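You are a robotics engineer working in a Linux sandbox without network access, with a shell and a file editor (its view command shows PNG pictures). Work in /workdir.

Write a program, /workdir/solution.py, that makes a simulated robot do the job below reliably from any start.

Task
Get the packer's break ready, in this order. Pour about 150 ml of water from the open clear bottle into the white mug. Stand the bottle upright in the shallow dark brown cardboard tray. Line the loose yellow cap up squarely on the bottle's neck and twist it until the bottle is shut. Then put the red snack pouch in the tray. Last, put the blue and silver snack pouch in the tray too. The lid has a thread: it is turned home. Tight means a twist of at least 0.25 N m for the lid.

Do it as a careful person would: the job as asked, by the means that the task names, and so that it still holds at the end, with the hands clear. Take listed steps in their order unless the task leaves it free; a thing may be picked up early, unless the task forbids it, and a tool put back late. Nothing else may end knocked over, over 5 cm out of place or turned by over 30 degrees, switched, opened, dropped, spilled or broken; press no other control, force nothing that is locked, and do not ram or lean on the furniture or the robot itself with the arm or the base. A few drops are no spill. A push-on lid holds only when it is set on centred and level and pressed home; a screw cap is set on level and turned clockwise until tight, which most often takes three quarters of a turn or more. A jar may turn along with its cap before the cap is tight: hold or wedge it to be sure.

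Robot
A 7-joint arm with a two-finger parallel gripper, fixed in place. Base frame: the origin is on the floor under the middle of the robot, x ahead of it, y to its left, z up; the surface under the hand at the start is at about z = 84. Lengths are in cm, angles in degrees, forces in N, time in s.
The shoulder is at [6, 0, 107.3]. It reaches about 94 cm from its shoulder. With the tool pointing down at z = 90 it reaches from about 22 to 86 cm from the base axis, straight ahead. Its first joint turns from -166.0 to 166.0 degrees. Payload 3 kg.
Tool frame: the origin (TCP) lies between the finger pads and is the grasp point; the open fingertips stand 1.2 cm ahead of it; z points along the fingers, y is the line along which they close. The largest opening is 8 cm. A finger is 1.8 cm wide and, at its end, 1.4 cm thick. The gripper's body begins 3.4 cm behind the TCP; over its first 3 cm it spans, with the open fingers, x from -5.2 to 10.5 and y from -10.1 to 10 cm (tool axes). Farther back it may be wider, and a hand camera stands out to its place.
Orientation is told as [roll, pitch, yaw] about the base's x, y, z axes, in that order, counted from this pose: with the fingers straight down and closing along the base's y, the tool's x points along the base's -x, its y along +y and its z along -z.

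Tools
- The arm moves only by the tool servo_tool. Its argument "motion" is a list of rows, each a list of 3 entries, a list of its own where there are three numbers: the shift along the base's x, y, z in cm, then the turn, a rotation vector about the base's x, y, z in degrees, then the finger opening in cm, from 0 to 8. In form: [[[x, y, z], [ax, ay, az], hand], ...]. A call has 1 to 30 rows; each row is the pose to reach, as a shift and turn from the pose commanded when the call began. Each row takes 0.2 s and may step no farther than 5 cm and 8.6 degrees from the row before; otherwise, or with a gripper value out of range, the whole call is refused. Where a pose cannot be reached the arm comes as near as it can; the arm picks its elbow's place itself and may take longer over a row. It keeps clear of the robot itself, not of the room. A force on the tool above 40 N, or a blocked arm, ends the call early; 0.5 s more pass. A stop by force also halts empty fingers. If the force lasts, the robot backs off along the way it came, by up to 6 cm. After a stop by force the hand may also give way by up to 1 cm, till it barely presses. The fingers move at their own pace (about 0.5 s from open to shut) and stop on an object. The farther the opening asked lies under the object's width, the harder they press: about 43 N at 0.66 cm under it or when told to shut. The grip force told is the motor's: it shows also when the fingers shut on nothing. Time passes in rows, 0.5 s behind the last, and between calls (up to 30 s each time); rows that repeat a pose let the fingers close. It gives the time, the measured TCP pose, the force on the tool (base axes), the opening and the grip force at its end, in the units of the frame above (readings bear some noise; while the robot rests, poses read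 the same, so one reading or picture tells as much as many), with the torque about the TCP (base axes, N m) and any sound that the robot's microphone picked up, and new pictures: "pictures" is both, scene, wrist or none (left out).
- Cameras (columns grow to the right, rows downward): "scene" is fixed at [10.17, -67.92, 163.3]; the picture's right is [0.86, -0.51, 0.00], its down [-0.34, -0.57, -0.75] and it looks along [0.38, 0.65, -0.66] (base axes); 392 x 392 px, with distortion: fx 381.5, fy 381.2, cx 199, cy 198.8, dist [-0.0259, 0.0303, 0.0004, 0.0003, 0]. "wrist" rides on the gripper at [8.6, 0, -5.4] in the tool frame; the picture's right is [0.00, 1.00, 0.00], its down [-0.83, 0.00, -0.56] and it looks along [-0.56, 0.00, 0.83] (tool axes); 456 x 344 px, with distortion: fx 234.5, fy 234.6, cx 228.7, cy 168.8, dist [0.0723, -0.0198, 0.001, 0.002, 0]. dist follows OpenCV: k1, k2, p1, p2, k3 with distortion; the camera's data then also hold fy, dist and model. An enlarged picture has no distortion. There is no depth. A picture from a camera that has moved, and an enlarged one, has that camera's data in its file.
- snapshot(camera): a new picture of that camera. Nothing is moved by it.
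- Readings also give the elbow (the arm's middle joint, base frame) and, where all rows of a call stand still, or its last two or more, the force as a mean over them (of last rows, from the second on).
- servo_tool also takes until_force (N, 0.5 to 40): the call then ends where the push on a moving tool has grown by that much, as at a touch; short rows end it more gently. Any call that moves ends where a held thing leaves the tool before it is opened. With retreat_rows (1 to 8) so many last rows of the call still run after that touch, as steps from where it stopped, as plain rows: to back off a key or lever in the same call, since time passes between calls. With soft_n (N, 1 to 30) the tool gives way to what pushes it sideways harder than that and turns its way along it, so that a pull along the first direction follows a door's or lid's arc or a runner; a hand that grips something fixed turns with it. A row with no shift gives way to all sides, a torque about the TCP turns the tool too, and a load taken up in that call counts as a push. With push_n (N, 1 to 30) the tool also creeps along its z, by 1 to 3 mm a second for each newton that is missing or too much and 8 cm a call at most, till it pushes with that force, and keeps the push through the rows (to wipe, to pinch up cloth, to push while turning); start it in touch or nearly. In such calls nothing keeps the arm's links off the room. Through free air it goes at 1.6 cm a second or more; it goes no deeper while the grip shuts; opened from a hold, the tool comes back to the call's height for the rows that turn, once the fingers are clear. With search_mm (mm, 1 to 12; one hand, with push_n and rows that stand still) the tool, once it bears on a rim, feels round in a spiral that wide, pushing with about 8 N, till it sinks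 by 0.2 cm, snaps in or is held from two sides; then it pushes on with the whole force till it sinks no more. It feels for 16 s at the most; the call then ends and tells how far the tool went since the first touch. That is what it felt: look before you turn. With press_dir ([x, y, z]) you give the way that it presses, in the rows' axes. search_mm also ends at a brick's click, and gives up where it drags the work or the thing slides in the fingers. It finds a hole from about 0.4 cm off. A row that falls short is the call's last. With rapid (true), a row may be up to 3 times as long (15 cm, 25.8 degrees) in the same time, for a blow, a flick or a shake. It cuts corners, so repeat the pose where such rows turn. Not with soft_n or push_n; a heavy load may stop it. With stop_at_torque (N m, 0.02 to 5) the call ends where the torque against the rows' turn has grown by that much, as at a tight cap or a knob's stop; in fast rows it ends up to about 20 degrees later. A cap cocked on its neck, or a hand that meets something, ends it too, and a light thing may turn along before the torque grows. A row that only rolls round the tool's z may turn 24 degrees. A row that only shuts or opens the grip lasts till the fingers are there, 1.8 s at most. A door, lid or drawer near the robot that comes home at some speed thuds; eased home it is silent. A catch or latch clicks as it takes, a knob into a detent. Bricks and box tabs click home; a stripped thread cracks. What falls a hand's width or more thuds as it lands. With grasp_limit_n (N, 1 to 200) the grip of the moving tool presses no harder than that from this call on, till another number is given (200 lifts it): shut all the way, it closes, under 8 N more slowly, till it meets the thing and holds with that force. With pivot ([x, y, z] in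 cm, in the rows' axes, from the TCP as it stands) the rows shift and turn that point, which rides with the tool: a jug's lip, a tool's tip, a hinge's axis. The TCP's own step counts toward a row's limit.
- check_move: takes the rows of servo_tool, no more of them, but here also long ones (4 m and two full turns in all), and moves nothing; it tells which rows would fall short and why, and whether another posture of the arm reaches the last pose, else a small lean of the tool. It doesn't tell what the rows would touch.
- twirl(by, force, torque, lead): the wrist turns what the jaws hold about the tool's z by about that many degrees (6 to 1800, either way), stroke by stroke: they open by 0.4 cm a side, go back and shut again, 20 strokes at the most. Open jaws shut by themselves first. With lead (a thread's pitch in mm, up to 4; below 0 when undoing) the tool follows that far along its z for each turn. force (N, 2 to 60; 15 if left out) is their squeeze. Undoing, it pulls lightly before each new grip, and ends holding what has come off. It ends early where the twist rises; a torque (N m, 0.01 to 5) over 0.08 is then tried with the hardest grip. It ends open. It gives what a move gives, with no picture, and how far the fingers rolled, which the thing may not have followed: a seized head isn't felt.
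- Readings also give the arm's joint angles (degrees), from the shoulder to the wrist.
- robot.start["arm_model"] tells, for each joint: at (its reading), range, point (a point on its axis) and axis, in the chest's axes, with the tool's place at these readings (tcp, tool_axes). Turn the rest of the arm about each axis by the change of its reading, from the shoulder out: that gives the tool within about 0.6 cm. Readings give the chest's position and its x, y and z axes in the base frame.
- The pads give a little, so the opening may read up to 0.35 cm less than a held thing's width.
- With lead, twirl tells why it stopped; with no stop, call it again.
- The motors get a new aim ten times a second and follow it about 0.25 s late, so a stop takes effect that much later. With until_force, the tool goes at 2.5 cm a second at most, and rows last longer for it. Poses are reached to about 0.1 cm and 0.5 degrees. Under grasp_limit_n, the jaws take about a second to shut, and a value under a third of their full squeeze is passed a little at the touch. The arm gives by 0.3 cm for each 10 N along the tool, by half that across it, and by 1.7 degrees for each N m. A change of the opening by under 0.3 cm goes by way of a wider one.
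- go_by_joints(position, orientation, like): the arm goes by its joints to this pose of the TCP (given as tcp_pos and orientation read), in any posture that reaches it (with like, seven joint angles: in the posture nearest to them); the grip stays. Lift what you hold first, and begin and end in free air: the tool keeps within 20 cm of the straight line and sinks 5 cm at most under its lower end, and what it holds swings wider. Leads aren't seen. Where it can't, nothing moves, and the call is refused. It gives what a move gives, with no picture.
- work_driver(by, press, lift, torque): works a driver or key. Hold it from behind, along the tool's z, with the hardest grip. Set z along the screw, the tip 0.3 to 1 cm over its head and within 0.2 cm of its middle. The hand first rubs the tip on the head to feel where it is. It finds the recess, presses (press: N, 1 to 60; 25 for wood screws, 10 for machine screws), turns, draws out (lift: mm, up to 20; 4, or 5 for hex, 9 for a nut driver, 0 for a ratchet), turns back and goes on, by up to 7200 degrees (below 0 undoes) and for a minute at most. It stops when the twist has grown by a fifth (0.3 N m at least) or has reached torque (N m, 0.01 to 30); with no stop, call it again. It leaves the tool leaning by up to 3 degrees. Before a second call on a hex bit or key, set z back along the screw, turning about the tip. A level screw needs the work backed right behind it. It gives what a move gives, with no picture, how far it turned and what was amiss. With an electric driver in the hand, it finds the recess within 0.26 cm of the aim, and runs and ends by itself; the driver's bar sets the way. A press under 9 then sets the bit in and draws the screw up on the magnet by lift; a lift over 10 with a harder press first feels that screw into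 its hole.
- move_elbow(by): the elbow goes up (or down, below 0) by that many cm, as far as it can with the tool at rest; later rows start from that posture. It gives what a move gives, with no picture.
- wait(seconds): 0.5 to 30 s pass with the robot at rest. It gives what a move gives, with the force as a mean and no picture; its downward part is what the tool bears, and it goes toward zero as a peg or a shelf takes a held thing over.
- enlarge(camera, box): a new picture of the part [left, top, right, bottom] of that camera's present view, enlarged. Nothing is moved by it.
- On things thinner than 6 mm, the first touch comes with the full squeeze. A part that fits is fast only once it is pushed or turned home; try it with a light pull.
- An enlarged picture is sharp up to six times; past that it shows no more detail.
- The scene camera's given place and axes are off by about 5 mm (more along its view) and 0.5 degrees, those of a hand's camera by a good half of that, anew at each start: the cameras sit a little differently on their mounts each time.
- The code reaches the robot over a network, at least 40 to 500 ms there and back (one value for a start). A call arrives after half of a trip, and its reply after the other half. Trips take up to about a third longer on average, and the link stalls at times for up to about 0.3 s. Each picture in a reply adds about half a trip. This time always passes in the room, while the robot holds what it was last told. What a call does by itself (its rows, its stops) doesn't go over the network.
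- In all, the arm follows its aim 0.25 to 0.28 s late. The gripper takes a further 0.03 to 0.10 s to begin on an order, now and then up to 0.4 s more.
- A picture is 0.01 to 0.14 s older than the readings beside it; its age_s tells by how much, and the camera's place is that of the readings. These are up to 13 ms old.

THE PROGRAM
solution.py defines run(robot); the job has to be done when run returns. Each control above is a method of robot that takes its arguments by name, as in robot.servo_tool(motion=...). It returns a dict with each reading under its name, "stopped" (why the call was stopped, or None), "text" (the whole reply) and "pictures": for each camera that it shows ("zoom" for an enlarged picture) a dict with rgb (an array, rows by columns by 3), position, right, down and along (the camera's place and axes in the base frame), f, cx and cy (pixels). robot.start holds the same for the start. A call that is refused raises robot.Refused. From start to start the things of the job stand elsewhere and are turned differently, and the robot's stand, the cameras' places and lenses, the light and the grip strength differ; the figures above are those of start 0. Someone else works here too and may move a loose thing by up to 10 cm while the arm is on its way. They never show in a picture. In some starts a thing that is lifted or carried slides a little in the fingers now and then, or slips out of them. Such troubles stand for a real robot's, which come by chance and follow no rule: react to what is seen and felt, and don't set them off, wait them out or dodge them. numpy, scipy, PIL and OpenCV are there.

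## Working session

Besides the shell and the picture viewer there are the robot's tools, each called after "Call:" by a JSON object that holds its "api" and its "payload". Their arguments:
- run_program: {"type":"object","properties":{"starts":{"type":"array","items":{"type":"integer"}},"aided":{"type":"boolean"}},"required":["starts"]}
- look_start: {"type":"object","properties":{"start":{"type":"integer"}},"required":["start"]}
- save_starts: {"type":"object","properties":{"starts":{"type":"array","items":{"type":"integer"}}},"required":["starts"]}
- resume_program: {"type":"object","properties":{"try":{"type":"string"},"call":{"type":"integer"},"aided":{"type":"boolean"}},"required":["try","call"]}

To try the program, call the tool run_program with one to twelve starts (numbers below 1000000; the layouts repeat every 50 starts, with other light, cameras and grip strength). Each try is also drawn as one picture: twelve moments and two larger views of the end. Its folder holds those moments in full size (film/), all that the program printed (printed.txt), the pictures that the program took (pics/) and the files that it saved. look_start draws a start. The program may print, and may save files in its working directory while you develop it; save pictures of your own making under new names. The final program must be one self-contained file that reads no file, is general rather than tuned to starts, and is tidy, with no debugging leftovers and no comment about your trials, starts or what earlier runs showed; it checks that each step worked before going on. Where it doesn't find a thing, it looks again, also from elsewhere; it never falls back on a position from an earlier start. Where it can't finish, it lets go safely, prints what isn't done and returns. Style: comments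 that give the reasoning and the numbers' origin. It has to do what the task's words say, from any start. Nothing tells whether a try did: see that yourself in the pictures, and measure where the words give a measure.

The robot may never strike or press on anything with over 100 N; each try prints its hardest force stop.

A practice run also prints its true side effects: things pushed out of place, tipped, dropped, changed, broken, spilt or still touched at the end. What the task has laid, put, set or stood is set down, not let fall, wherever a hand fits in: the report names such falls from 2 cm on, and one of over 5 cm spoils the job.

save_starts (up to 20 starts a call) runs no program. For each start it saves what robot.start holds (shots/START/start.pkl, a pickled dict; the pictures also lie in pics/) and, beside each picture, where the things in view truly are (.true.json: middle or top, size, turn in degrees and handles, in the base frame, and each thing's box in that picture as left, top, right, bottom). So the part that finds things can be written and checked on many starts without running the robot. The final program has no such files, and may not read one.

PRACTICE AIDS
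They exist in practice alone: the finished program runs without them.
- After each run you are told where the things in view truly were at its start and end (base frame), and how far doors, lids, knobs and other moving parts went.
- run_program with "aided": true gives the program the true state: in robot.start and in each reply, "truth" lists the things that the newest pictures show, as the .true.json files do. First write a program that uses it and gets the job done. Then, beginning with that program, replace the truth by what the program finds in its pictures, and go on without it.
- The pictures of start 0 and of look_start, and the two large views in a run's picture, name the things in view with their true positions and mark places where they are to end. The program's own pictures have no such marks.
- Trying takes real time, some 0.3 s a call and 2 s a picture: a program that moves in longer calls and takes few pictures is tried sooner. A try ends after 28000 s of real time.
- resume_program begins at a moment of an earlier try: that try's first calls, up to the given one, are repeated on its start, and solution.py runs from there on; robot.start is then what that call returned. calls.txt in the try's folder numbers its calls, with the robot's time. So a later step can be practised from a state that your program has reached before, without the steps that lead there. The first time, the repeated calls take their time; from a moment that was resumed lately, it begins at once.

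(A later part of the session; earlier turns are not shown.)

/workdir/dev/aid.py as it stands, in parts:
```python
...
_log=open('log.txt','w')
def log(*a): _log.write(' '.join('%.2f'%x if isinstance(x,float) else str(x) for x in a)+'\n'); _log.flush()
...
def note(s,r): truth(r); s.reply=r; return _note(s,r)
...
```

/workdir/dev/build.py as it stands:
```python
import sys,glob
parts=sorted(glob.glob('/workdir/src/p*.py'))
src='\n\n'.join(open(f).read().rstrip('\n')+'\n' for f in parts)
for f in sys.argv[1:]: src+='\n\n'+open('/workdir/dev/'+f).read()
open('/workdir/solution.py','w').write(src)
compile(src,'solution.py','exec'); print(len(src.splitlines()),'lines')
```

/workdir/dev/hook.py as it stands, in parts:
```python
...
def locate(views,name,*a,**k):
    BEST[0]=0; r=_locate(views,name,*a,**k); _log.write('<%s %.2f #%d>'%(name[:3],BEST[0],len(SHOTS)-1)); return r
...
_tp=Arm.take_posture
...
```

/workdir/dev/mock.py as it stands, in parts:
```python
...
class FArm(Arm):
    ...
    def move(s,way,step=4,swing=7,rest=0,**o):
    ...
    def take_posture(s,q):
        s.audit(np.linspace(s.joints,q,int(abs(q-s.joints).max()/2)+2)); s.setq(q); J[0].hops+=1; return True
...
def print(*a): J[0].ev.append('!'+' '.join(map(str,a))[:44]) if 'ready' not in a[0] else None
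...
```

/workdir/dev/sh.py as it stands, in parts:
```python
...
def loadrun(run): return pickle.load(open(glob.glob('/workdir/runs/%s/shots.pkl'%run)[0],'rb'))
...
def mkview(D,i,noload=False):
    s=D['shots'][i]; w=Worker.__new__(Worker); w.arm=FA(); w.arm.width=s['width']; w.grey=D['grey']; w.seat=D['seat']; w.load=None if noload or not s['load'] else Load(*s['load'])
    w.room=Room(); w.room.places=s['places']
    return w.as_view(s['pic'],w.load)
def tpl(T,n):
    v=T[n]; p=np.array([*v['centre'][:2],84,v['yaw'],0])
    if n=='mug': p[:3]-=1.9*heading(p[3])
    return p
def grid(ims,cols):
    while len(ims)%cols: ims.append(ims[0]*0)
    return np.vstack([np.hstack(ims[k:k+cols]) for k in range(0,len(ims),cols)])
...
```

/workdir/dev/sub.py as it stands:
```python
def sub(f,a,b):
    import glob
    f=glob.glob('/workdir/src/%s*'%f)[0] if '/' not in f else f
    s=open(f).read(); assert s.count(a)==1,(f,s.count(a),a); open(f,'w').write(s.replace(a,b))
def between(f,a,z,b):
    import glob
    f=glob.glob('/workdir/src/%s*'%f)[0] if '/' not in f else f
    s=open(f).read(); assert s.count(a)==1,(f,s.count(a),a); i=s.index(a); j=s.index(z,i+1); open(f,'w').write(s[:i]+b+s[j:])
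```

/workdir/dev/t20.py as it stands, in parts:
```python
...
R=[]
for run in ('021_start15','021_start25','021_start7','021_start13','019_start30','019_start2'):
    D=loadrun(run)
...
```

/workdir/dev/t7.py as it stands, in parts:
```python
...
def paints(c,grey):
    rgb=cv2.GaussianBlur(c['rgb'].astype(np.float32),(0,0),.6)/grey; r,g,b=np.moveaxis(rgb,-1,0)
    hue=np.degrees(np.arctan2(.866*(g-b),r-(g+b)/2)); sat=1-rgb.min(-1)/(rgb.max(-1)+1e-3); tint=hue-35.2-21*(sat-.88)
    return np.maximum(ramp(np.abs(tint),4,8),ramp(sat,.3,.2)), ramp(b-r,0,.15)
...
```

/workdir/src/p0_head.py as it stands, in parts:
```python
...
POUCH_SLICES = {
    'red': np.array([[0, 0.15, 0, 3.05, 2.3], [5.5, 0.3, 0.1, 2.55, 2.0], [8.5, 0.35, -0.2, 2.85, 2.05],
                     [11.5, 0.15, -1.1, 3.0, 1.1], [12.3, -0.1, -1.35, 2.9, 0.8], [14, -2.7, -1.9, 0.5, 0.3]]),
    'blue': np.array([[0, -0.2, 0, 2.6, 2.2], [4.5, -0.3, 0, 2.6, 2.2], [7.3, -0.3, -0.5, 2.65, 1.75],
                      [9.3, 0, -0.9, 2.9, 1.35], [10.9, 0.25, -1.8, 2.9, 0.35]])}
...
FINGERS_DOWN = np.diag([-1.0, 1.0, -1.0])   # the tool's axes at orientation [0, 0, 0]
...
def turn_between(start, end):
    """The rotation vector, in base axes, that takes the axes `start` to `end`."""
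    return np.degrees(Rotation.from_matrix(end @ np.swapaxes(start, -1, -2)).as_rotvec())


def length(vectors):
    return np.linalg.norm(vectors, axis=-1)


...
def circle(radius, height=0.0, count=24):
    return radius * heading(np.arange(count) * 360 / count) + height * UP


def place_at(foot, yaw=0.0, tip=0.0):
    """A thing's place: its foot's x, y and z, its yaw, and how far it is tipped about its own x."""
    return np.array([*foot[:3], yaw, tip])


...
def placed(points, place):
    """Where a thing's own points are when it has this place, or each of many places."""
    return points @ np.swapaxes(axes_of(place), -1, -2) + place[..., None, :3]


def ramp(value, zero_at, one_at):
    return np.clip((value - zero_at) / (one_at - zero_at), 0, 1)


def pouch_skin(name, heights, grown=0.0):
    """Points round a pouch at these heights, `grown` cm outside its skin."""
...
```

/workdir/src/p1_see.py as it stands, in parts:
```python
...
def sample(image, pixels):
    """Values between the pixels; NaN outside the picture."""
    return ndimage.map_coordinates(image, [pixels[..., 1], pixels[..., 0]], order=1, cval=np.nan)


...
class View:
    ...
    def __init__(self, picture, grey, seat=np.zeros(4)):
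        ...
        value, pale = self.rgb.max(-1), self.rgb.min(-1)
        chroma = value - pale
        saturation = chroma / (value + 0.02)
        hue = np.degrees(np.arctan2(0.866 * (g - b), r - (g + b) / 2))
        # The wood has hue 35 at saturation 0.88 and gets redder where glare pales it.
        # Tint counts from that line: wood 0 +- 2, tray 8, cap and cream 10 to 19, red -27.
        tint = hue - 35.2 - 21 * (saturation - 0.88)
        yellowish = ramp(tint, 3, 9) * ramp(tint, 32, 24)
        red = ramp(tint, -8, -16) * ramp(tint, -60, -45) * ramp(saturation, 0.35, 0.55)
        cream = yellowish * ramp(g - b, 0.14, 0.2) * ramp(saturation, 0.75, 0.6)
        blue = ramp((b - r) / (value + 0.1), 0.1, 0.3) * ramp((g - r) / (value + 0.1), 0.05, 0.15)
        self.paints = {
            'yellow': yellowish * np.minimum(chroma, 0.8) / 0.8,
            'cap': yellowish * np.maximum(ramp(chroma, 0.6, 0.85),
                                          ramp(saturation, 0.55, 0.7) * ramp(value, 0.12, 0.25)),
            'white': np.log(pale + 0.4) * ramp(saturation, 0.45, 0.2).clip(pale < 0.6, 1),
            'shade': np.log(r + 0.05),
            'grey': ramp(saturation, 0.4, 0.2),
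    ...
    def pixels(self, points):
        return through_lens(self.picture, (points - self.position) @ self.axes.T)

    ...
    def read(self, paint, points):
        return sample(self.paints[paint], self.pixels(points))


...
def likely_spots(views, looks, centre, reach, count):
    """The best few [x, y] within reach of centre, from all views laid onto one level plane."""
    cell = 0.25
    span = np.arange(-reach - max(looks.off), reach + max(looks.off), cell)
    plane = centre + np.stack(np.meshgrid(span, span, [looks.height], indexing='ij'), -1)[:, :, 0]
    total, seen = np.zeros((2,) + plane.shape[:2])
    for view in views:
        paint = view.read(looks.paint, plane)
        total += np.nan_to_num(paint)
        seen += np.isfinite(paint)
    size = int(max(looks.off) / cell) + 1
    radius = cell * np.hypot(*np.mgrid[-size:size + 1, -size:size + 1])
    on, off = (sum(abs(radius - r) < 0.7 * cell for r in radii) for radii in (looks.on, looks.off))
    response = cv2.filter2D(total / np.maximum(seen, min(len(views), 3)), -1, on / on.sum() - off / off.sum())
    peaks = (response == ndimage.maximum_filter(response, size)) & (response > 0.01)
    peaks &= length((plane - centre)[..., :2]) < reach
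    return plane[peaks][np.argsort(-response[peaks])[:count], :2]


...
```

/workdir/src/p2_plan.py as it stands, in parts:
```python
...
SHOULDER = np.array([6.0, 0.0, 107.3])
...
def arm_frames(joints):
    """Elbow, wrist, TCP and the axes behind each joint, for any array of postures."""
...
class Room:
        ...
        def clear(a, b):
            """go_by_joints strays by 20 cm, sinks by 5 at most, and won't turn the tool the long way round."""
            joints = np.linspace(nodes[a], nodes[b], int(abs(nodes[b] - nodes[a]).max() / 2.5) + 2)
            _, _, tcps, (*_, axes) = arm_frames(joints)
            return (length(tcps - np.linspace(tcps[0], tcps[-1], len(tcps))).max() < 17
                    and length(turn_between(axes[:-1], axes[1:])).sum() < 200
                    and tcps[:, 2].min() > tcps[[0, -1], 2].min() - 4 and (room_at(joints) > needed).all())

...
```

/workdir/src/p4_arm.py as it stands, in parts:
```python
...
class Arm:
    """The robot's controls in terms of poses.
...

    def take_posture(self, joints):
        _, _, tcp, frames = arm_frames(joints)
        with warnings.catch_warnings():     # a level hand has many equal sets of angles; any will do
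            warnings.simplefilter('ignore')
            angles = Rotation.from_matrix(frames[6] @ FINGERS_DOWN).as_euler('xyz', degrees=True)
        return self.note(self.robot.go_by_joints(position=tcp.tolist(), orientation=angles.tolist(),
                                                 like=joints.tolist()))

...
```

```bash
cd /workdir; grep -h REFUSED runs/02[1-3]*/log.txt | sed 's/^.*REFUSED//' | awk '!s[$0]++' | cut -c1-230 | head -30; cat dev/sub.py dev/sh.py dev/vr.py dev/lg.py
```

```text
 [21.9 52.8 38.3 67.5 56.1 32.5 80.6] [ 94.69 -26.3  -61.2  131.73 -96.16  88.42 -63.1 ] it found no way there; nothing moved
 [21.9 52.8 38.3 67.5 56.1 32.5 80.6] [  15.24   46.03   39.21   69.51 -108.36   48.54  -83.98] it found no way there; nothing moved
 [ -3.1   2.   45.3 126.6  71.4  49.7  67.1] [ 47.27  18.23 -11.78  98.07 -61.5   41.11 -89.53] it found no way there; nothing moved
 [ -3.1   2.   45.3 126.6  71.4  49.7  67.1] [ 76.4   16.48 -44.08 101.34 -49.46  37.85 -97.39] it found no way there; nothing moved
 [ -3.1   2.   45.3 126.6  71.4  49.7  67.1] [ 104.68   18.61  -75.19  103.99  -36.14   36.88 -107.82] it found no way there; nothing moved
 [ -3.1   2.   45.3 126.6  71.4  49.7  67.1] [  85.43   29.45  -66.91   70.78  -10.77   53.95 -131.89] it found no way there; nothing moved
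 [ 53.  -13.8  -6.3 126.1 -57.8  53.4 -59.2] [ 92.52  25.13 -24.68  57.02 -60.26 117.35 -59.13] it found no way there; nothing moved
 [103.4 -10.4 -87.8 102.9  55.6  61.3  90. ] [109.74  -0.32 -65.02 100.49 -10.61 133.84 -12.42] it found no way there; nothing moved
 [103.4 -10.4 -87.8 102.9  55.6  61.3  90. ] [-24.81  25.62 -54.51  85.94  45.42 129.33  29.73] it found no way there; nothing moved
 [101.4  72.2 -80.9  90.5 -48.3 -10.2 -61.2] [ 104.06    1.03  -30.44  110.81 -123.08   13.5   -52.6 ] it found no way there; nothing moved
 [ 39.3  11.   39.2 113.6 -44.6  76.3 -55. ] [47.6   3.91 19.5  87.07 47.38 88.86 90.1 ] it found no way there; nothing moved
 [  8.1  23.4  15.3  87.4  15.  101.5  34.4] [  43.8    36.02  -12.91   54.37  -27.71   75.18 -110.33] it found no way there; nothing moved
 [  8.1  23.4  15.3  87.4  15.  101.5  34.4] [  19.56   45.94   34.73   48.96  -61.36   82.36 -100.95] it found no way there; nothing moved
def sub(f,a,b):
    import glob
    f=glob.glob('/workdir/src/%s*'%f)[0] if '/' not in f else f
    s=open(f).read(); assert s.count(a)==1,(f,s.count(a),a); open(f,'w').write(s.replace(a,b))
def between(f,a,z,b):
    import glob
    f=glob.glob('/workdir/src/%s*'%f)[0] if '/' not in f else f
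    s=open(f).read(); assert s.count(a)==1,(f,s.count(a),a); i=s.index(a); j=s.index(z,i+1); open(f,'w').write(s[:i]+b+s[j:])
# show shots: python3 dev/sh.py run cols name i j k ...
import sys,pickle,glob,numpy as np,cv2
exec(''.join(open(f).read() for f in sorted(glob.glob('/workdir/src/p*.py'))))
np.set_printoptions(precision=2,suppress=True,linewidth=200)
def loadrun(run): return pickle.load(open(glob.glob('/workdir/runs/%s/shots.pkl'%run)[0],'rb'))
class FA: pass
def mkview(D,i,noload=False):
    s=D['shots'][i]; w=Worker.__new__(Worker); w.arm=FA(); w.arm.width=s['width']; w.grey=D['grey']; w.seat=D['seat']; w.load=None if noload or not s['load'] else Load(*s['load'])
    w.room=Room(); w.room.places=s['places']
    return w.as_view(s['pic'],w.load)
def tpl(T,n):
    v=T[n]; p=np.array([*v['centre'][:2],84,v['yaw'],0])
    if n=='mug': p[:3]-=1.9*heading(p[3])
    return p
def grid(ims,cols):
    while len(ims)%cols: ims.append(ims[0]*0)
    return np.vstack([np.hstack(ims[k:k+cols]) for k in range(0,len(ims),cols)])
if __name__=='__main__':
    D=loadrun(sys.argv[1]); cols=int(sys.argv[2]); paint=sys.argv[3]; ims=[]
    for i in map(int,sys.argv[4:]):
        im=D['shots'][i]['pic']['rgb'].copy(); cv2.putText(im,str(i),(5,20),0,.7,(255,0,255),2); ims.append(im)
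        if paint!='-':
            p=mkview(D,i).paints[paint]; q=np.repeat((np.nan_to_num(p)*255).clip(0,255).astype(np.uint8)[...,None],3,2); q[np.isnan(p)]=(0,0,120); ims.append(q)
    cv2.imwrite('/workdir/dev/t.png',grid(ims,cols)[...,::-1])
def mkroom(D,i=-1):
    r=Room(); r.places={k:v.copy() for k,v in D['shots'][i]['places'].items()}
    r.clutter=ndimage.distance_transform_edt(~(np.arange(70)<D['H'][...,None]))+.2; r.mapped=True; return r
def mkroom(D,i=-1):
    r=Room(); r.places={k:v.copy() for k,v in D['shots'][15]['places'].items()}
    if D['H'].max()==0: r.map_clutter([mkview(D,k) for k in range(15)])
    else: r.clutter=ndimage.distance_transform_edt(~(np.arange(70)<D['H'][...,None]))+.2; r.mapped=True
    r.places={k:v.copy() for k,v in D['shots'][i]['places'].items()}; return r
# vision regression: python3 vr.py runglob name..  (true and false match scores of locate on stored shots)
import os; os.environ['OMP_NUM_THREADS']=os.environ['OPENBLAS_NUM_THREADS']='1'
from sh import *
import sh,re
_f=sh.fit; ALL=[]
def fit(*a): r=_f(*a); ALL.append(r); return r
sh.fit=fit
MID=dict(red=[0,0,7.05],blue=[0,0,5.5],mug=[1.9,0,0])
for n in sys.argv[2:]:
  G=[];B=[];S=[]
  for run in sorted(glob.glob('/workdir/runs/'+sys.argv[1])):
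    r=run.split('/')[-1]; D=loadrun(r); tag=r[1:3]+'_'+r[9:]
    J=[(range(15),n,place_at([31,0,84]),100)]+[((i-1,i),m,D['shots'][i]['places'][m],13) for i,m in ((int(a),b) for a,b in re.findall(r'#(\d+)>\s+\d+\s+inspect\((\w+)',open(run+'/log.txt').read()))]
    for I,m,near,reach in J:
        s=D['shots'][I[-1]]; T=s['T'].get(n)
        if m=='bottle' and s['places'].get('cap',[0,0,0])[2]>100: m='cap'; near=s['places']['cap']
        if not T or s['load'] and s['load'][0]==n or (m!=n and I[-1]%3): continue
        ALL.clear(); p=locate([mkview(D,i) for i in I],n,near if m==n else place_at([*near[:2],84]),reach if m==n else 25)
        err=lambda p:length((placed(np.array([MID.get(n,[0,0,0])]),p)[0]-T['centre'])[:2]); best=max(ALL,key=itemgetter(1))
        if m==n: (S if reach==100 else G).append((best[1],err(best[0]),abs((best[0][3]-T['yaw']+(90 if n=='tray' else 180))%(180 if n=='tray' else 360)-(90 if n=='tray' else 180))*(LOOKS[n].yaws>1),'%s#%d'%(tag,I[-1])))
        B.append((max([f[1] for f in ALL if err(f[0])>9]+[0]),'%s#%d'%(tag,I[-1])))
  f=lambda L,k,rev:' '.join('%.2f:%s'%(x[k],x[-1]) for x in sorted(L,key=itemgetter(k),reverse=rev)[:3])
  print(n,LOOKS[n].enough,'FALSE',f(B,0,True))
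  for t,L in(('survey',S),('inspect',G)):
    if L: print('  ',t,len(L),'low',f(L,0,False),'| err',f(L,1,True),'| yaw',f(L,2,True))
# digest of a run's log: python3 dev/lg.py 021
import sys,glob,re
for f in sorted(glob.glob('/workdir/runs/%s*/log.txt'%sys.argv[1])):
    t=open(f).read(); print('==',f.split('/')[-2])
    sc={}
    for m in re.finditer(r'<(\w\w\w) ([\d.]+) #(\d+)>\s+\d+\s+(\w+)|<(\w\w\w) ([\d.]+) #(\d+)>',t):
        if m.group(4)!='scene_place': sc.setdefault(m.group(1) or m.group(5),[]).append((float(m.group(2) or m.group(6)),int(m.group(3) or m.group(7))))
    for m in re.finditer(r'<(-?[\d.]+) #(\d+)>(?:<[^>]*>)?\s+\d+\s+still_there\((\w+)',t): sc.setdefault('s'+m.group(3)[:3],[]).append((float(m.group(1)),int(m.group(2))))
    print(' min',' '.join('%s %.2f#%d'%(k,*min(v)) for k,v in sc.items()))
    w=[float(x) for x in re.findall(r'weigh\((?:8|2\d)\) -> ([\d.]+)',t)]
    print(' weights',w,'ml %.0f'%((w[0]-w[-1])*102) if w else '','| sq',re.findall(r'sq(\d+)',t)[:1],'| costs',' '.join(re.findall(r'Plan\(([\d.]+) [^N]',t)),'| seat tries',len(re.findall(r'set_down\(1.85\)',t)))
    rel=[int(x) for x in re.findall(r'TURN.* rel (\d+)',t)]; b=re.findall(r'set_down\(1.20\).* y(-?\d+)',t); c=re.findall(r'set_down\(1.85\).* y(-?\d+)',t)
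    print(' rel0',(int(b[-1])-int(c[-1]))%360 if b and c else '',rel)
    for l in t.splitlines():
        e=re.search(r'ERR (\S+) (\S+) (\S+)',l)
        if re.search(r'PRINT [^T]|PRINT Tr|NUDGED|STOP|SHORT|REFUSED|SOUND|Error|still_there\S+ -> False|inspect\S+ -> True| go\S+ -> None|tilt[3-9]|tilt\d\d',l) or e and (max(abs(float(e.group(1))),abs(float(e.group(2))))>.55 or abs(int(e.group(3)))>12): print('  ',re.sub(r'\s+',' ',l)[:170])
```

```bash
cd /workdir; cat dev/mock.py; cat dev/lint.py; cat dev/ov.py; cat dev/tp.py
```

```text
# offline stand-in: runs the Job logic on kinematics only and reports the tightest gaps. python3 mock.py seed layouts..
import sys,time,glob,traceback,os
os.environ['OMP_NUM_THREADS']=os.environ['OPENBLAS_NUM_THREADS']='1'
src=open('/workdir/dev/pt.py').read().replace("'p3_ways.py')","'p3_ways.py','p4_arm.py','p5_skills.py','p6_job.py')").split("if __name__")[0]; exec(src)
class FR:
    class Refused(Exception): pass
class FArm(Arm):
    def __init__(s,robot):
        s.opening=s.width=8.; s.squeeze=30; s.stopped=None; s.force=np.zeros(3); s.w=4.1; s.setq(np.array([75,10,0,80,0,45,-135.]))
    def setq(s,q): s.joints=q; _,_,s.tcp,f=arm_frames(q); s.axes=f[6]
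    def where(s): return '>'.join([f.name for f in traceback.extract_stack() if f.filename=='<string>' and f.name not in('run','attempt','<lambda>','travel','shift','grip')][-2:])
    def audit(s,Q):
        j=J[0]; _,_,t,f=arm_frames(Q); T=j.true; load=j.tload if j.load else None
        c,rad=hand_body(t,f[6],load); c2,r2=arm_body(Q); n=len(HAND_BALLS); C=np.hstack([c,c2]); R=np.r_[rad,r2]
        G={k:block_distance((C-p[:3])@axes_of(p),BLOCKS[k])-R for k,p in T.places.items()}
        for k in G:
            top=T.places['bottle' if k=='cap' and 'bottle' in G and T.places['cap'][2]>100 else k]
            near=block_distance((t-top[:3])@axes_of(top),BLOCKS['bottle' if k=='cap' and T.places['cap'][2]>100 else k])<(3.5 if load and load.name=='cap' else 1.5)
            G[k][near]=9
        if load and load.name=='bottle' and t[-1,2]<98: G['tray'][:,n:len(rad)]+=.6
        G['clutter']=ndimage.map_coordinates(T.clutter,np.moveaxis(C-MAP_CORNER,-1,0),order=1,mode='nearest')-R
        G['robot']=block_distance(C,ROBOT_BLOCKS)-R+.5; G['bench']=C[...,2]-84-R+.5; G['bench'][:,:4]=9; G['bench'][:,n:len(rad)]=9
        G['joint']=np.minimum(Q-JOINT_LOW,JOINT_HIGH-Q)/8
        for k,g in G.items():
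            if g.min()<(.7 if k in('clutter','mug') else .1):
                key=s.where()+':'+k
                if g.min()<j.tight.get(key,(9,))[0]: j.tight[key]=(g.min(),g.min(0).argmin())
    def move(s,way,step=4,swing=7,rest=0,**o):
        j=J[0]; Q=[s.joints]; s.stopped=None
        for t,a in way:
            t0,a0=s.tcp,s.axes; r=turn_between(a0,a); n=int(max(length(t-t0)/(.2 if 'until_force' in o else 1.5),length(r)/6))+1
            for k in np.arange(1,n+1)/n:
                q,m=nudged(s.joints[None],(t0+k*(t-t0))[None],(turn_by(k*r)@a0)[None])
                if m[0]>.3: j.tight[s.where()+':MISS'+(str(s.joints.round()) if m[0]>8 else '')]=(m[0],0); continue
                s.setq(q[0]); Q.append(q[0])
                if 'until_force' in o and (j.load and j.load_foot()[2]<84.4 or s.tcp[2]<85.55): s.stopped='touch'; break
        s.audit(np.array(Q)); return not s.stopped
    def grip(s,opening,**o):
        j=J[0]; s.width=opening or (j.load.width if j.load else 3.1)
        if not opening and j.load and j.load.name in j.true.places:
            del j.true.places[j.load.name]; j.load=j.tload=j.load._replace(foot=j.load.foot+rng.normal(0,.1,3))
        if opening:
            j.true.places.update(j.after); j.after.clear()
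            for k,p in j.room.places.items():
                if k not in j.true.places: j.true.places[k]=p+place_at(rng.normal(0,.15,3)*[1,1,0],rng.normal(0,4))*(k!='cap')
        return True
    def take_posture(s,q):
        s.audit(np.linspace(s.joints,q,int(abs(q-s.joints).max()/2)+2)); s.setq(q); J[0].hops+=1; return True
    def weigh(s,t): s.w-=.3*(t<25); return s.w
    def mean_twist(s): return 0
Arm=FArm; J=[]
class FJob(Job):
    def __init__(s,r): super().__init__(r); J[:]=[s]; s.true=TRUE; s.room.clutter=TRUE.clutter; s.tight={}; s.ev=[]; s.hops=0
    def seen(s,n): return s.true.places[n]+place_at(rng.normal(0,.15 if n in('red','blue','tray') else .06,3)*[1,1,0],rng.normal(0,4 if n in POUCH_SLICES else .5))
    def survey(s,names):
        for n in names: s.note_place(n,s.seen(n),[])
    def look(s): return None
    def still_there(s,n): return True
    def scene_place(s,n): return None
    def check_hold(s,x): pass
    def press(s,f): pass
    def set_down(s,d,step):
        if s.load.name!='cap' or d>5: return Worker.set_down(s,d,step)
        s.arm.shift((105.65-.6*(d<3)-s.load_foot()[2])*UP); return s.load_foot()[2]
    def turn_cap(s,*a,**k): RJ.turn_cap(s,*a,**k); return 'swing' in k
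    def go(s,P):
        p=Worker.go(s,P); w=sys._getframe(1).f_code.co_name
        if w!='inspect' or not p or p.cost>6: s.ev.append(w[:4]+(' %.0f'%p.cost if p else ' NONE%d'%len(P)))
        if w=='make_room' and p:
            for k in('cap','bottle'): s.after[k]=s.true.places.pop(k)+place_at(p.details)
        return p
    after={}
    def confirm_in_tray(s,n): s.true.places.update(s.after); s.after.clear(); RJ.confirm_in_tray(s,n)
RJ=Job; Job=FJob
def locate(v,n,*a): return J[0].seen(n)
_p=print
def print(*a): J[0].ev.append('!'+' '.join(map(str,a))[:44]) if 'ready' not in a[0] else None
if __name__=='__main__':
  seed=int(sys.argv[1])
  for n in map(int,sys.argv[2:]):
    rng=np.random.default_rng(seed*100+n); TRUE=room_of(n); t0=time.time(); mv=''
    if seed>=10:
        for _ in range(200):
            k=rng.choice(list(TRUE.places)); p=TRUE.places[k]+place_at(rng.uniform(4,10)*heading(rng.uniform(0,360)),rng.uniform(-20,20)); P=placed(circle(1,5)*([10.5,7,1] if k=='tray' else [4,4,1]),p)
            if TRUE.gaps(P[None],0,[k]).min()>4 and length(p[:2]-[6,0])<90 and length(p[:2]-[6,0])>30: TRUE.places[k]=p; mv=k; break
        for k in POUCH_SLICES: TRUE.places[k][3]=rng.uniform(0,360)
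    try: run(FR)
    except Exception: traceback.print_exc()
    j=J[0]; _p('%2d'%n,mv,' '.join(j.ev).replace('take ','t').replace('go_o ','').replace('scre ','').replace('stow ','s')[:230],'h%d %.0fs'%(j.hops,time.time()-t0),*['[%s %.1f#%d]'%(k,*v) for k,v in j.tight.items()],flush=True)
# undefined global names, unused top-level names / imports / methods, long lines
import ast,sys,builtins,dis,re
src=open('/workdir/solution.py').read(); code=compile(src,'s','exec')
ns={}; exec(code,ns)
def walk(c):
    for i in dis.get_instructions(c):
        if i.opname in('LOAD_GLOBAL',) and i.argval not in ns and not hasattr(builtins,i.argval): print('UNDEFINED',i.argval,c.co_name)
    for k in c.co_consts:
        if hasattr(k,'co_code'): walk(k)
walk(code)
tree=ast.parse(src)
names=[n.name for n in ast.walk(tree) if isinstance(n,(ast.FunctionDef,ast.ClassDef))]+[k for k in ns if not k.startswith('__')]
for n in set(names):
    if len(re.findall(r'\b%s\b'%n,src))<2 and n not in('run',): print('UNUSED',n)
attrs={n.attr for n in ast.walk(tree) if isinstance(n,ast.Attribute) and isinstance(n.ctx,ast.Store)}|set(names)
for n in ast.walk(tree):
    if isinstance(n,ast.Attribute) and isinstance(n.ctx,ast.Load):
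        b=ast.unparse(n.value)
        if b in('self','self.arm','arm','self.room','room','job') and n.attr not in attrs and n.attr!='SPOTS': print('ATTR?',b,n.attr,n.lineno)
for k,l in enumerate(src.splitlines()):
    if len(l)>120: print('LONG',k+1,len(l))
# python3 ov.py name cols run:shot ... : pictures with the believed pouch model drawn in
from sh import *
ims=[]; n=sys.argv[1]
for a in sys.argv[3:]:
    run,i=a.split(':'); D=loadrun(run); i=int(i); v=mkview(D,i); im=cv2.convertScaleAbs(D['shots'][i]['pic']['rgb'],alpha=1.4)
    P=D['shots'][min(i+1,len(D['shots'])-1)]['places'].get(n,D['shots'][i]['places'].get(n))
    for z in POUCH_SLICES[n][:,0]: cv2.polylines(im,[v.pixels(placed(pouch_skin(n,[z]),P)).round().astype(np.int32)],True,(0,255,0),1)
    cv2.putText(im,a,(5,20),0,.6,(255,0,255),2); ims.append(im)
cv2.imwrite('/workdir/dev/t.png',grid(ims,int(sys.argv[2]))[...,::-1])
from sh import *
def top(r,k=4,c=None,n=60):
    c=c if c is not None else r.places['tray'][:2]*.7
    xs=c[0]+np.arange(n,-n,-1/k); ys=c[1]+np.arange(n,-n,-1/k)
    G=np.stack(np.meshgrid(xs,ys,indexing='ij'),-1); H=(r.clutter<0.3).sum(2)
    h=ndimage.map_coordinates(H,np.moveaxis(G-MAP_CORNER[:2],-1,0),order=0); o=cv2.applyColorMap((h*5).clip(0,255).astype(np.uint8),cv2.COLORMAP_TURBO); o[h==0]=30
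    for m,col in dict(bottle=(255,255,0),mug=(255,255,255),tray=(60,100,160),cap=(0,255,255),red=(0,0,255),blue=(255,100,0)).items():
        if m in r.places:
            P=r.places[m]; o[block_distance((np.dstack([G,np.full(G.shape[:2],85)])-P[:3])@turn(2,P[3]),BLOCKS[m])<.1]=col
            if m in('red','blue'): o[block_distance((np.dstack([G,np.full(G.shape[:2],95)])-P[:3])@turn(2,P[3]),BLOCKS[m])<-.3]=255
    o[abs(length(G-[6,0])-80)<.15]=90; o[length(G-[6,0])<9]=150
    return o
def hd(h): z=h.axes[2]; return '%d/%d'%(round(np.degrees(np.arctan2(-h.axes[1,0],h.axes[1,1]))),round(np.degrees(np.arccos(-z[2]))))
```

```bash
cd /workdir/dev; head -5 ../runs/023_start109/calls.txt | cut -c1-400; cat > t28.py <<'E'
from sh import *
import re
seen=set()
for f in sorted(glob.glob('/workdir/runs/02[1-3]*/log.txt')):
    for m in re.finditer(r'REFUSED \[(.*?)\] \[(.*?)\]',open(f).read()):
        if m.group(0) in seen: continue
        seen.add(m.group(0)); a,b=[np.array(x.split(),float) for x in m.groups()]
        Q=np.linspace(a,b,60); _,_,t,fr=arm_frames(Q); ax=fr[6]
        d=t[-1]-t[0]; s=((t-t[0])@d/(d@d)).clip(0,1)
        print(f.split('/')[-2],'dev %.1f %.1f sink %.1f rot %.0f direct %.0f'%(length(t-np.linspace(t[0],t[-1],60)).max(),length(t-t[0]-s[:,None]*d).max(),t[[0,-1],2].min()-t[:,2].min(),length(turn_between(ax[:-1],ax[1:])).sum(),length(turn_between(ax[0],ax[-1]))),t[0].round(),t[-1].round(),Rotation.from_matrix(ax[-1]@FINGERS_DOWN).as_euler('xyz',degrees=True).round(), 'wristdist %.1f'%length(arm_frames(b)[1]-SHOULDER))
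E
python3 t28.py
```

```text
1 1.8 s servo_tool
2 7.3 s go_by_joints
3 8.4 s servo_tool
4 8.8 s snapshot
5 10.4 s go_by_joints
021_start15 dev 15.6 10.8 sink 2.8 rot 266 direct 143 [ 62.  66. 107.] [ 60.   7. 117.] [ -0.  72. 131.] wristdist 44.1
021_start15 dev 6.5 5.2 sink 2.1 rot 309 direct 91 [ 62.  66. 107.] [ 76.  51. 114.] [   0.   72. -178.] wristdist 67.0
021_start25 dev 5.3 5.3 sink 1.6 rot 267 direct 119 [ 43.  46. 107.] [ 69.  39. 113.] [ -0.  55. 167.] wristdist 58.6
021_start25 dev 7.9 7.8 sink 2.1 rot 268 direct 119 [ 43.  46. 107.] [ 67.  38. 117.] [  0.  55. 167.] wristdist 57.4
021_start25 dev 12.3 11.7 sink 3.9 rot 268 direct 119 [ 43.  46. 107.] [ 65.  36. 122.] [ -0.  55. 167.] wristdist 56.4
021_start25 dev 15.1 14.5 sink 0.0 rot 275 direct 119 [ 43.  46. 107.] [ 69.  39. 137.] [  0.  55. 167.] wristdist 66.7
023_start109 dev 7.4 7.0 sink 0.0 rot 37 direct 36 [ 51.  33. 120.] [ 39.  48. 140.] [-52.  53.  78.] wristdist 69.5
023_start109 dev 10.1 8.8 sink 2.6 rot 163 direct 152 [ 64.  24. 129.] [ 34.  22. 121.] [ 0. 55. 54.] wristdist 57.7
023_start109 dev 12.6 12.6 sink 0.0 rot 44 direct 10 [ 64.  24. 129.] [ 36. -41. 116.] [  -0.   55. -104.] wristdist 62.6
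023_start119 dev 10.0 5.8 sink 1.3 rot 53 direct 39 [ 58.  63. 103.] [ 22.  66. 122.] [  -1.   76. -119.] wristdist 53.6
023_start121 dev 5.8 2.4 sink 0.0 rot 189 direct 176 [ 29.  51. 104.] [ 15.  59. 132.] [ -0.  49. -24.] wristdist 62.3
023_start132 dev 6.1 5.8 sink 0.1 rot 170 direct 160 [ 55.  26. 107.] [ 74.  37. 122.] [ -0.  38. 148.] wristdist 69.9
023_start132 dev 3.8 3.5 sink 0.4 rot 167 direct 160 [ 55.  26. 107.] [ 76.  38. 117.] [ -0.  38. 148.] wristdist 70.6
```

```bash
cd /workdir/dev; cat > e_hop.py <<'E'
def run(robot):
    arm=Arm(robot); np.set_printoptions(precision=1,suppress=True)
    arm.move([(np.maximum(arm.tcp,[-999,-999,138]),arm.axes)])
    def tp(q,tag):
        try: arm.take_posture(np.array(q,float)); print(tag,'ok',abs(arm.joints-q).max().round()); return True
        except robot.Refused as e: print(tag,'REF',str(e)[:200]); return False
    for a,b in (([53.,-13.8,-6.3,126.1,-57.8,53.4,-59.2],[92.52,25.13,-24.68,57.02,-60.26,117.35,-59.13]),
                ([103.4,-10.4,-87.8,102.9,55.6,61.3,90.],[109.74,-0.32,-65.02,100.49,-10.61,133.84,-12.42]),
                ([103.4,-10.4,-87.8,102.9,55.6,61.3,90.],[-24.81,25.62,-54.51,85.94,45.42,129.33,29.73])):
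        tp(a,'start')
        if not tp(b,' whole'):
            for s in (.25,.5,.75,1): tp(np.array(a)+s*(np.array(b)-a),'  %.2f'%s)
E
cd ..; python3 dev/build.py e_hop.py
```

```text
1658 lines
```

Call:
{"api": "run_program", "payload": {"starts": [109], "aided": true}}

```text
start 109: the program ran to its end; ended at 28 s after 11 calls; force stops 0; side effects: none; picture: runs/024_start109/film.png
truly, at the start (base frame, cm): water bottle middle [21.3, 43.2, 94.6], turned 136.0 degrees; mug middle [53.5, 38.1, 88.7], turned -53.0 degrees; card tray inside top [63.1, 68.4, 84.4], turned -112.0 degrees; snack pouch middle [45.1, 52.9, 91.1], turned -43.0 degrees; card tray middle [63.1, 68.4, 86.7], turned -112.0 degrees; snack pouch middle [53.5, 15.8, 89.5], turned 23.0 degrees
truly, at the end (base frame, cm): water bottle middle [21.3, 43.2, 94.6], turned 136.0 degrees; mug middle [53.5, 38.1, 88.7], turned -53.0 degrees; card tray inside top [63.1, 68.4, 84.4], turned -112.0 degrees; snack pouch middle [45.1, 52.9, 91.1], turned -43.0 degrees; card tray middle [63.1, 68.4, 86.7], turned -112.0 degrees; snack pouch middle [53.5, 15.8, 89.5], turned 23.0 degrees
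truly, parts that move: small carton left flap turns from 0 (shut) to 110 (open) degrees: 108 at the start, 108 to 108 on the way, 108 at the end; small carton front flap turns from 0 (shut) to 110 (open) degrees: 104 at the start, 104 to 104 on the way, 104 at the end; small carton back flap turns from 0 (shut) to 110 (open) degrees: 102 at the start, 102 to 102 on the way, 102 at the end; small carton right flap turns from 0 (shut) to 110 (open) degrees: 98 at the start, 98 to 98 on the way, 98 at the end
start ok 1.0
 whole REF it found no way there; nothing moved
  0.25 ok 2.0
  0.50 ok 10.0
  0.75 ok 2.0
  1.00 ok 2.0
start ok 0.0
 whole ok 5.0
start ok 0.0
 whole ok 2.0
```

```bash
cd /workdir; grep -n -B6 -A3 REFUSED runs/023_start109/log.txt | awk '!s[substr($0,index($0,"-")+1)]++' | sed 's/  */ /g' | cut -c1-200 | uniq -f1 | head -50
```

```text
2- bottle [21.21 43.08 84. 0. 0. ] ERR -0.09 -0.12 0
3- mug [ 52.35 39.38 84. 305.33 0. ] ERR -0.00 -0.24 -1
4- tray [63.12 68.21 84. 68.36 0. ] ERR 0.02 -0.19 0
5- cap [29.63 43.52 84. 0. 0. ] 
6- red [ 45.17 52.6 84. 310.12 0. ] ERR 0.07 -0.30 -6
7- blue [53.37 15.85 84. 21.87 0. ] ERR -0.13 0.05 -1 cpu18
8:~ REFUSED [ 53. -13.8 -6.3 126.1 -57.8 53.4 -59.2] [ 92.52 25.13 -24.68 57.02 -60.26 117.35 -59.13] it found no way there; nothing moved
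9-~~ POSTURE 84.10 [ 73. 3. -40. 130. 72. 111. 45.] [ 57. 2. -25. 130. 72. 111. 45.] None
10- 85 go([72]) -> Plan(0.1 (bottle:180/90,150) q[ 73 3 -40 130 72 111 45]) 
11-<1.08 #15> 87 still_there(bottle) -> True [21.27 43.19 84. 0. 0. ] ERR -0.03 -0.01 0 
--
109- 671 make_room(<<run_path>.Stowage object at 0x7f18637b3b10>) -> None 
110-~~~ 699 go([16]) -> Plan(22.9 (red:-90/55,0) q[130 -8 -65 122 117 -13 61]) 
111-<0.85 #59><0.82 #59> 701 still_there(red) -> True [ 45.38 52.83 84. -34.88 0. ] ERR -0.02 -0.07 1 
112-<0.87 #60><0.81 #60> 706 still_there(red) -> True [ 45.38 52.85 84. -34.6 0. ] ERR -0.02 -0.05 1 
113-<0.83 #61><0.79 #61> 708 still_there(red) -> True [ 45.74 52.79 84. -41.75 0. ] ERR 0.34 -0.11 -5 
114- 716 take(red,[4]) -> None w5.98 sq10 foot[45.76 52.91 95.74] red[45.6, 52.8, 102.9] y-35 t0 
115:~ REFUSED [103.4 -10.4 -87.8 102.9 55.6 61.3 90. ] [109.74 -0.32 -65.02 100.49 -10.61 133.84 -12.42] it found no way there; nothing moved
118: REFUSED [103.4 -10.4 -87.8 102.9 55.6 61.3 90. ] [-24.81 25.62 -54.51 85.94 45.42 129.33 29.73] it found no way there; nothing moved
138- 728 go([33]) -> None cpu24
139-PRINT Trouble: no clear way to a free spot in the tray
140-~ 766 go([128]) -> Plan(0.4 0.00 q[119 12 -75 117 82 44 81]) 
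```

```bash
cd /workdir/dev; python3 - <<'E'
from sub import *
between('p4',"    def take_posture(self, joints):","    def weigh",'''    def take_posture(self, joints, halvings=2):
        """Go by the joints. A hop that is refused as a whole may still be made in parts."""
        _, _, tcp, frames = arm_frames(joints)
        with warnings.catch_warnings():     # a level hand has many equal sets of angles; any will do
            warnings.simplefilter('ignore')
            angles = Rotation.from_matrix(frames[6] @ FINGERS_DOWN).as_euler('xyz', degrees=True)
        try:
            return self.note(self.robot.go_by_joints(position=tcp.tolist(), orientation=angles.tolist(),
                                                     like=joints.tolist()))
        except self.robot.Refused:
            if not halvings:
                raise
        return all(self.take_posture(part, halvings - 1) for part in ((self.joints + joints) / 2, joints))

''')
s=open('hook.py').read()
s=s.replace('''def take_posture(s,q):
    try: r=_tp(s,q)
    except Exception as e: log('   REFUSED',s.joints,q,str(e)[:80]); raise
    _log.write('~')''','''def take_posture(s,q,h=2):
    try: r=_tp(s,q,h)
    except Exception as e: log('   REFUSED',h,s.joints,q); raise
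    _log.write('~' if h==2 else 'HALF')''')
open('hook.py','w').write(s)
s=open('lg.py').read().replace('REFUSED|','REFUSED|HALF|'); open('lg.py','w').write(s)
E
cat > t29.py <<'E'
from sh import *
import sh
_f=sh.fit; ALL=[]
def fit(*a): r=_f(*a); ALL.append((*r,a[0])); return r
sh.fit=fit
MID=dict(red=[0,0,7.05],blue=[0,0,5.5],mug=[1.9,0,0]); ims=[]
for run,i,n in (('021_start15',66,'red'),('021_start7',72,'red'),('023_start127',27,'red'),('022_start31',14,'tray'),('023_start132',78,'tray'),('021_start7',14,'tray'),('023_start121',45,'mug')):
    D=loadrun(run); s=D['shots'][i]; T=s['T'][n]; ALL.clear()
    import re
    if i==14: locate([mkview(D,k) for k in range(15)],n,place_at([31,0,84]),100)
    else:
        m=dict((int(a),b) for a,b in re.findall(r'#(\d+)>\s+\d+\s+inspect\((\w+)',open('/workdir/runs/'+run+'/log.txt').read()))[i]; near=s['places'][m]
        locate([mkview(D,k) for k in (i-1,i)],n,near if m==n else place_at([*near[:2],84]),13 if m==n else 25)
    err=lambda p:length((placed(np.array([MID.get(n,[0,0,0])]),p)[0]-T['centre'])[:2])
    p,sc,V=max([f for f in ALL if err(f[0])>9],key=itemgetter(1)); print(run,n,p,round(sc,2),'best',round(max(f[1] for f in ALL),2),T['centre'],T['yaw'])
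    v=V[0]; im=cv2.convertScaleAbs(v.picture['rgb'],alpha=1.3)
    if n=='tray': P=[np.array([[10,6.5,z],[10,-6.5,z],[-10,-6.5,z],[-10,6.5,z]]) for z in(0,5.5)]
    elif n=='mug': P=[circle(3.9,9.5)]
    else: P=[pouch_skin(n,[z]) for z in POUCH_SLICES[n][:,0]]
    for q in P: cv2.polylines(im,[v.pixels(placed(q,p)).round().astype(np.int32)],True,(0,255,0),1)
    cv2.putText(im,run+' '+n,(5,20),0,.6,(255,0,255),2); ims.append(im)
cv2.imwrite('t.png',grid(ims,4)[...,::-1])
E
python3 t29.py
```

```text
021_start15 red [ 83.47  24.69  84.   315.4    0.  ] 0.59 best 0.73 [75.5, 50.0, 91.4] 102.0
021_start7 red [ 84.06  23.13  84.   288.05   0.  ] 0.57 best 0.6 [79.7, 48.0, 91.4] -98.0
023_start127 red [ 87.46  21.91  84.   132.2    0.  ] 0.53 best 0.53 [46.6, 64.7, 91.1] -54.0
022_start31 tray [121.55 -17.13  84.   -44.42   0.  ] 0.83 best 0.86 [42.0, 49.6, 86.7] 45.0
023_start132 tray [111.67  44.58  84.   -44.99   0.  ] 0.6 best 0.85 [82.2, 31.6, 86.7] 44.0
021_start7 tray [124.44 -15.18  84.    46.     0.  ] 0.55 best 0.85 [81.0, 47.1, 86.7] -41.0
023_start121 mug [63.09 67.43 84.   47.48  0.  ] 0.47 best 0.47 [56.3, 26.2, 88.7] -6.0
```

View /workdir/dev/t.png

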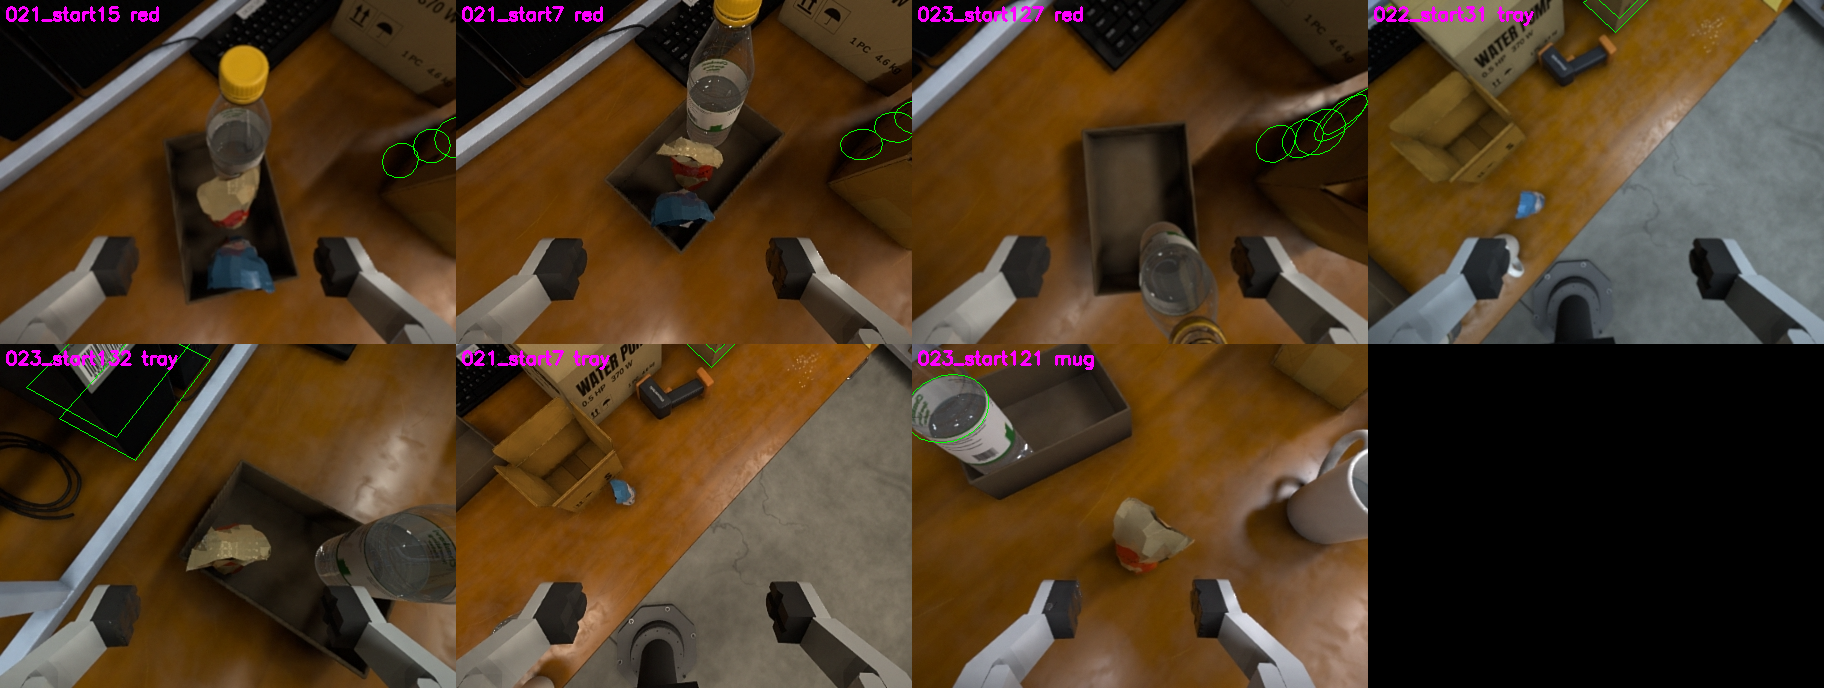

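```bash
cd /workdir/dev; cat > t29.py <<'E'
from sh import *
for run,i in (('021_start15',66),('021_start7',72),('023_start127',27)):
    D=loadrun(run); v=mkview(D,i); m=np.nan_to_num(v.paints['red'])>.5; m[:,:340]=0
    print(run,np.percentile(v.rgb[m][:,0],[10,50,90,98]))
L=[]
for run in sorted(glob.glob('/workdir/runs/02[1-3]*')):
    D=loadrun(run.split('/')[-1])
    for i in range(0,len(D['shots']),2):
        s=D['shots'][i]
        if 'red' not in s['T'] or s['load'] or s['T']['red']['tilt']: continue
        v=mkview(D,i); P=placed(pouch_skin('red',(1,3,5,7),-.6),tpl(s['T'],'red')); r=v.read('red',P); val=sample(v.rgb[...,0],v.pixels(P))
        if np.nansum(r>.5)>10: L.append((np.median(val[r>.5]),np.percentile(val[r>.5],15),run[-12:],i))
for x in sorted(L)[:10]: print('%.2f %.2f %s %d'%x)
print(len(L),np.percentile([x[0] for x in L],[5,25,50]))
E
python3 t29.py
```

```text
021_start15 [0.17 0.25 0.36 0.4 ]
021_start7 [0.12 0.2  0.3  0.35]
023_start127 [0.1  0.16 0.25 0.29]
0.42 0.37 /022_start31 60
0.49 0.40 /022_start31 62
0.62 0.52 /022_start31 52
0.62 0.54 /021_start25 58
0.67 0.54 023_start136 82
0.69 0.43 023_start127 114
0.70 0.43 023_start127 106
0.71 0.54 023_start121 50
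0.72 0.63 023_start121 74
0.74 0.61 023_start136 80
201 [0.74 0.89 1.1 ]
```

```bash
cd /workdir/dev; python3 - <<'E'
from sub import *
sub('p1',"""        red = ramp(tint, -8, -16) * ramp(tint, -60, -45) * ramp(saturation, 0.35, 0.55)
""","""        # Wood in deep shadow is red too, but darker than 0.35.
        red = ramp(tint, -8, -16) * ramp(tint, -60, -45) * ramp(saturation, 0.35, 0.55) * ramp(value, 0.24, 0.42)
""")
sub('p1',"""    peaks &= length((plane - centre)[..., :2]) < reach
""","""    # Farther off than the arm could ever get, the room has its look-alikes.
    peaks &= (length((plane - centre)[..., :2]) < reach) & (length((plane - SHOULDER)[..., :2]) < 102)
""")
E
grep -n "tray" ../runs/023_start132/log.txt | sed 's/  */ /g' | cut -c1-200 | head; cat > t29.py <<'E'
from sh import *
ims=[]
for run,I in (('023_start132',(28,29)),):
  D=loadrun(run)
  for i in I:
    v=mkview(D,i); s=D['shots'][i]; im=cv2.convertScaleAbs(v.picture['rgb'],alpha=1.3)
    p=v.paints['card']; q=np.repeat((np.nan_to_num(p)*255).clip(0,255).astype(np.uint8)[...,None],3,2); q[np.isnan(p)]=(0,0,120)
    P=[np.array([[10,6.5,z],[10,-6.5,z],[-10,-6.5,z],[-10,6.5,z]]) for z in(0,5.5)]
    for pl,c in((tpl(s['T'],'tray'),(0,255,0)),(D['shots'][I[-1]+1]['places']['tray'],(255,0,0))):
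        for k in P: cv2.polylines(q,[v.pixels(placed(k,pl)).round().astype(np.int32)],True,c,1)
    ims+=[im,q]
cv2.imwrite('t.png',grid(ims,4)[...,::-1])
E
python3 t29.py
```

```text
4: tray [82.59 32.72 84. 44. 0. ] ERR -0.21 -0.08 0
41:<tra 0.93 #29> 269 inspect(tray) -> True [82. 31.89 84. 44.56 0. ] ERR -0.80 -0.91 0 
42:<tra 0.95 #29> 269 scene_place(tray) -> [82.26 33.14 84. 43.76 0. ] 
45:<tra 0.97 #29> 294 scene_place(tray) -> [82.25 33.12 84. 43.6 0. ] 
52:<tra 0.75 #34> 329 inspect(tray) -> False [81.98 31.72 84. 42.82 0. ] ERR -0.22 -0.08 0 
83:<tra 0.79 #48> 486 inspect(tray) -> False [82.13 31.46 84. 44.37 0. ] ERR -0.07 -0.14 0 
95:<tra 0.79 #55> 553 inspect(tray) -> False [82.1 31.5 84. 43.32 0. ] ERR -0.10 -0.10 0 
114:<tra 0.75 #67> 661 inspect(tray) -> False [82.03 31.44 84. 43.58 0. ] ERR -0.17 -0.16 0 
129:<tra 0.76 #74> 716 inspect(tray) -> False [82.05 31.45 84. 43.26 0. ] ERR -0.15 -0.15 0 
148:<tra 0.70 #88> 802 inspect(tray) -> False [82.05 31.47 84. 43.6 0. ] ERR -0.15 -0.13 0 
```

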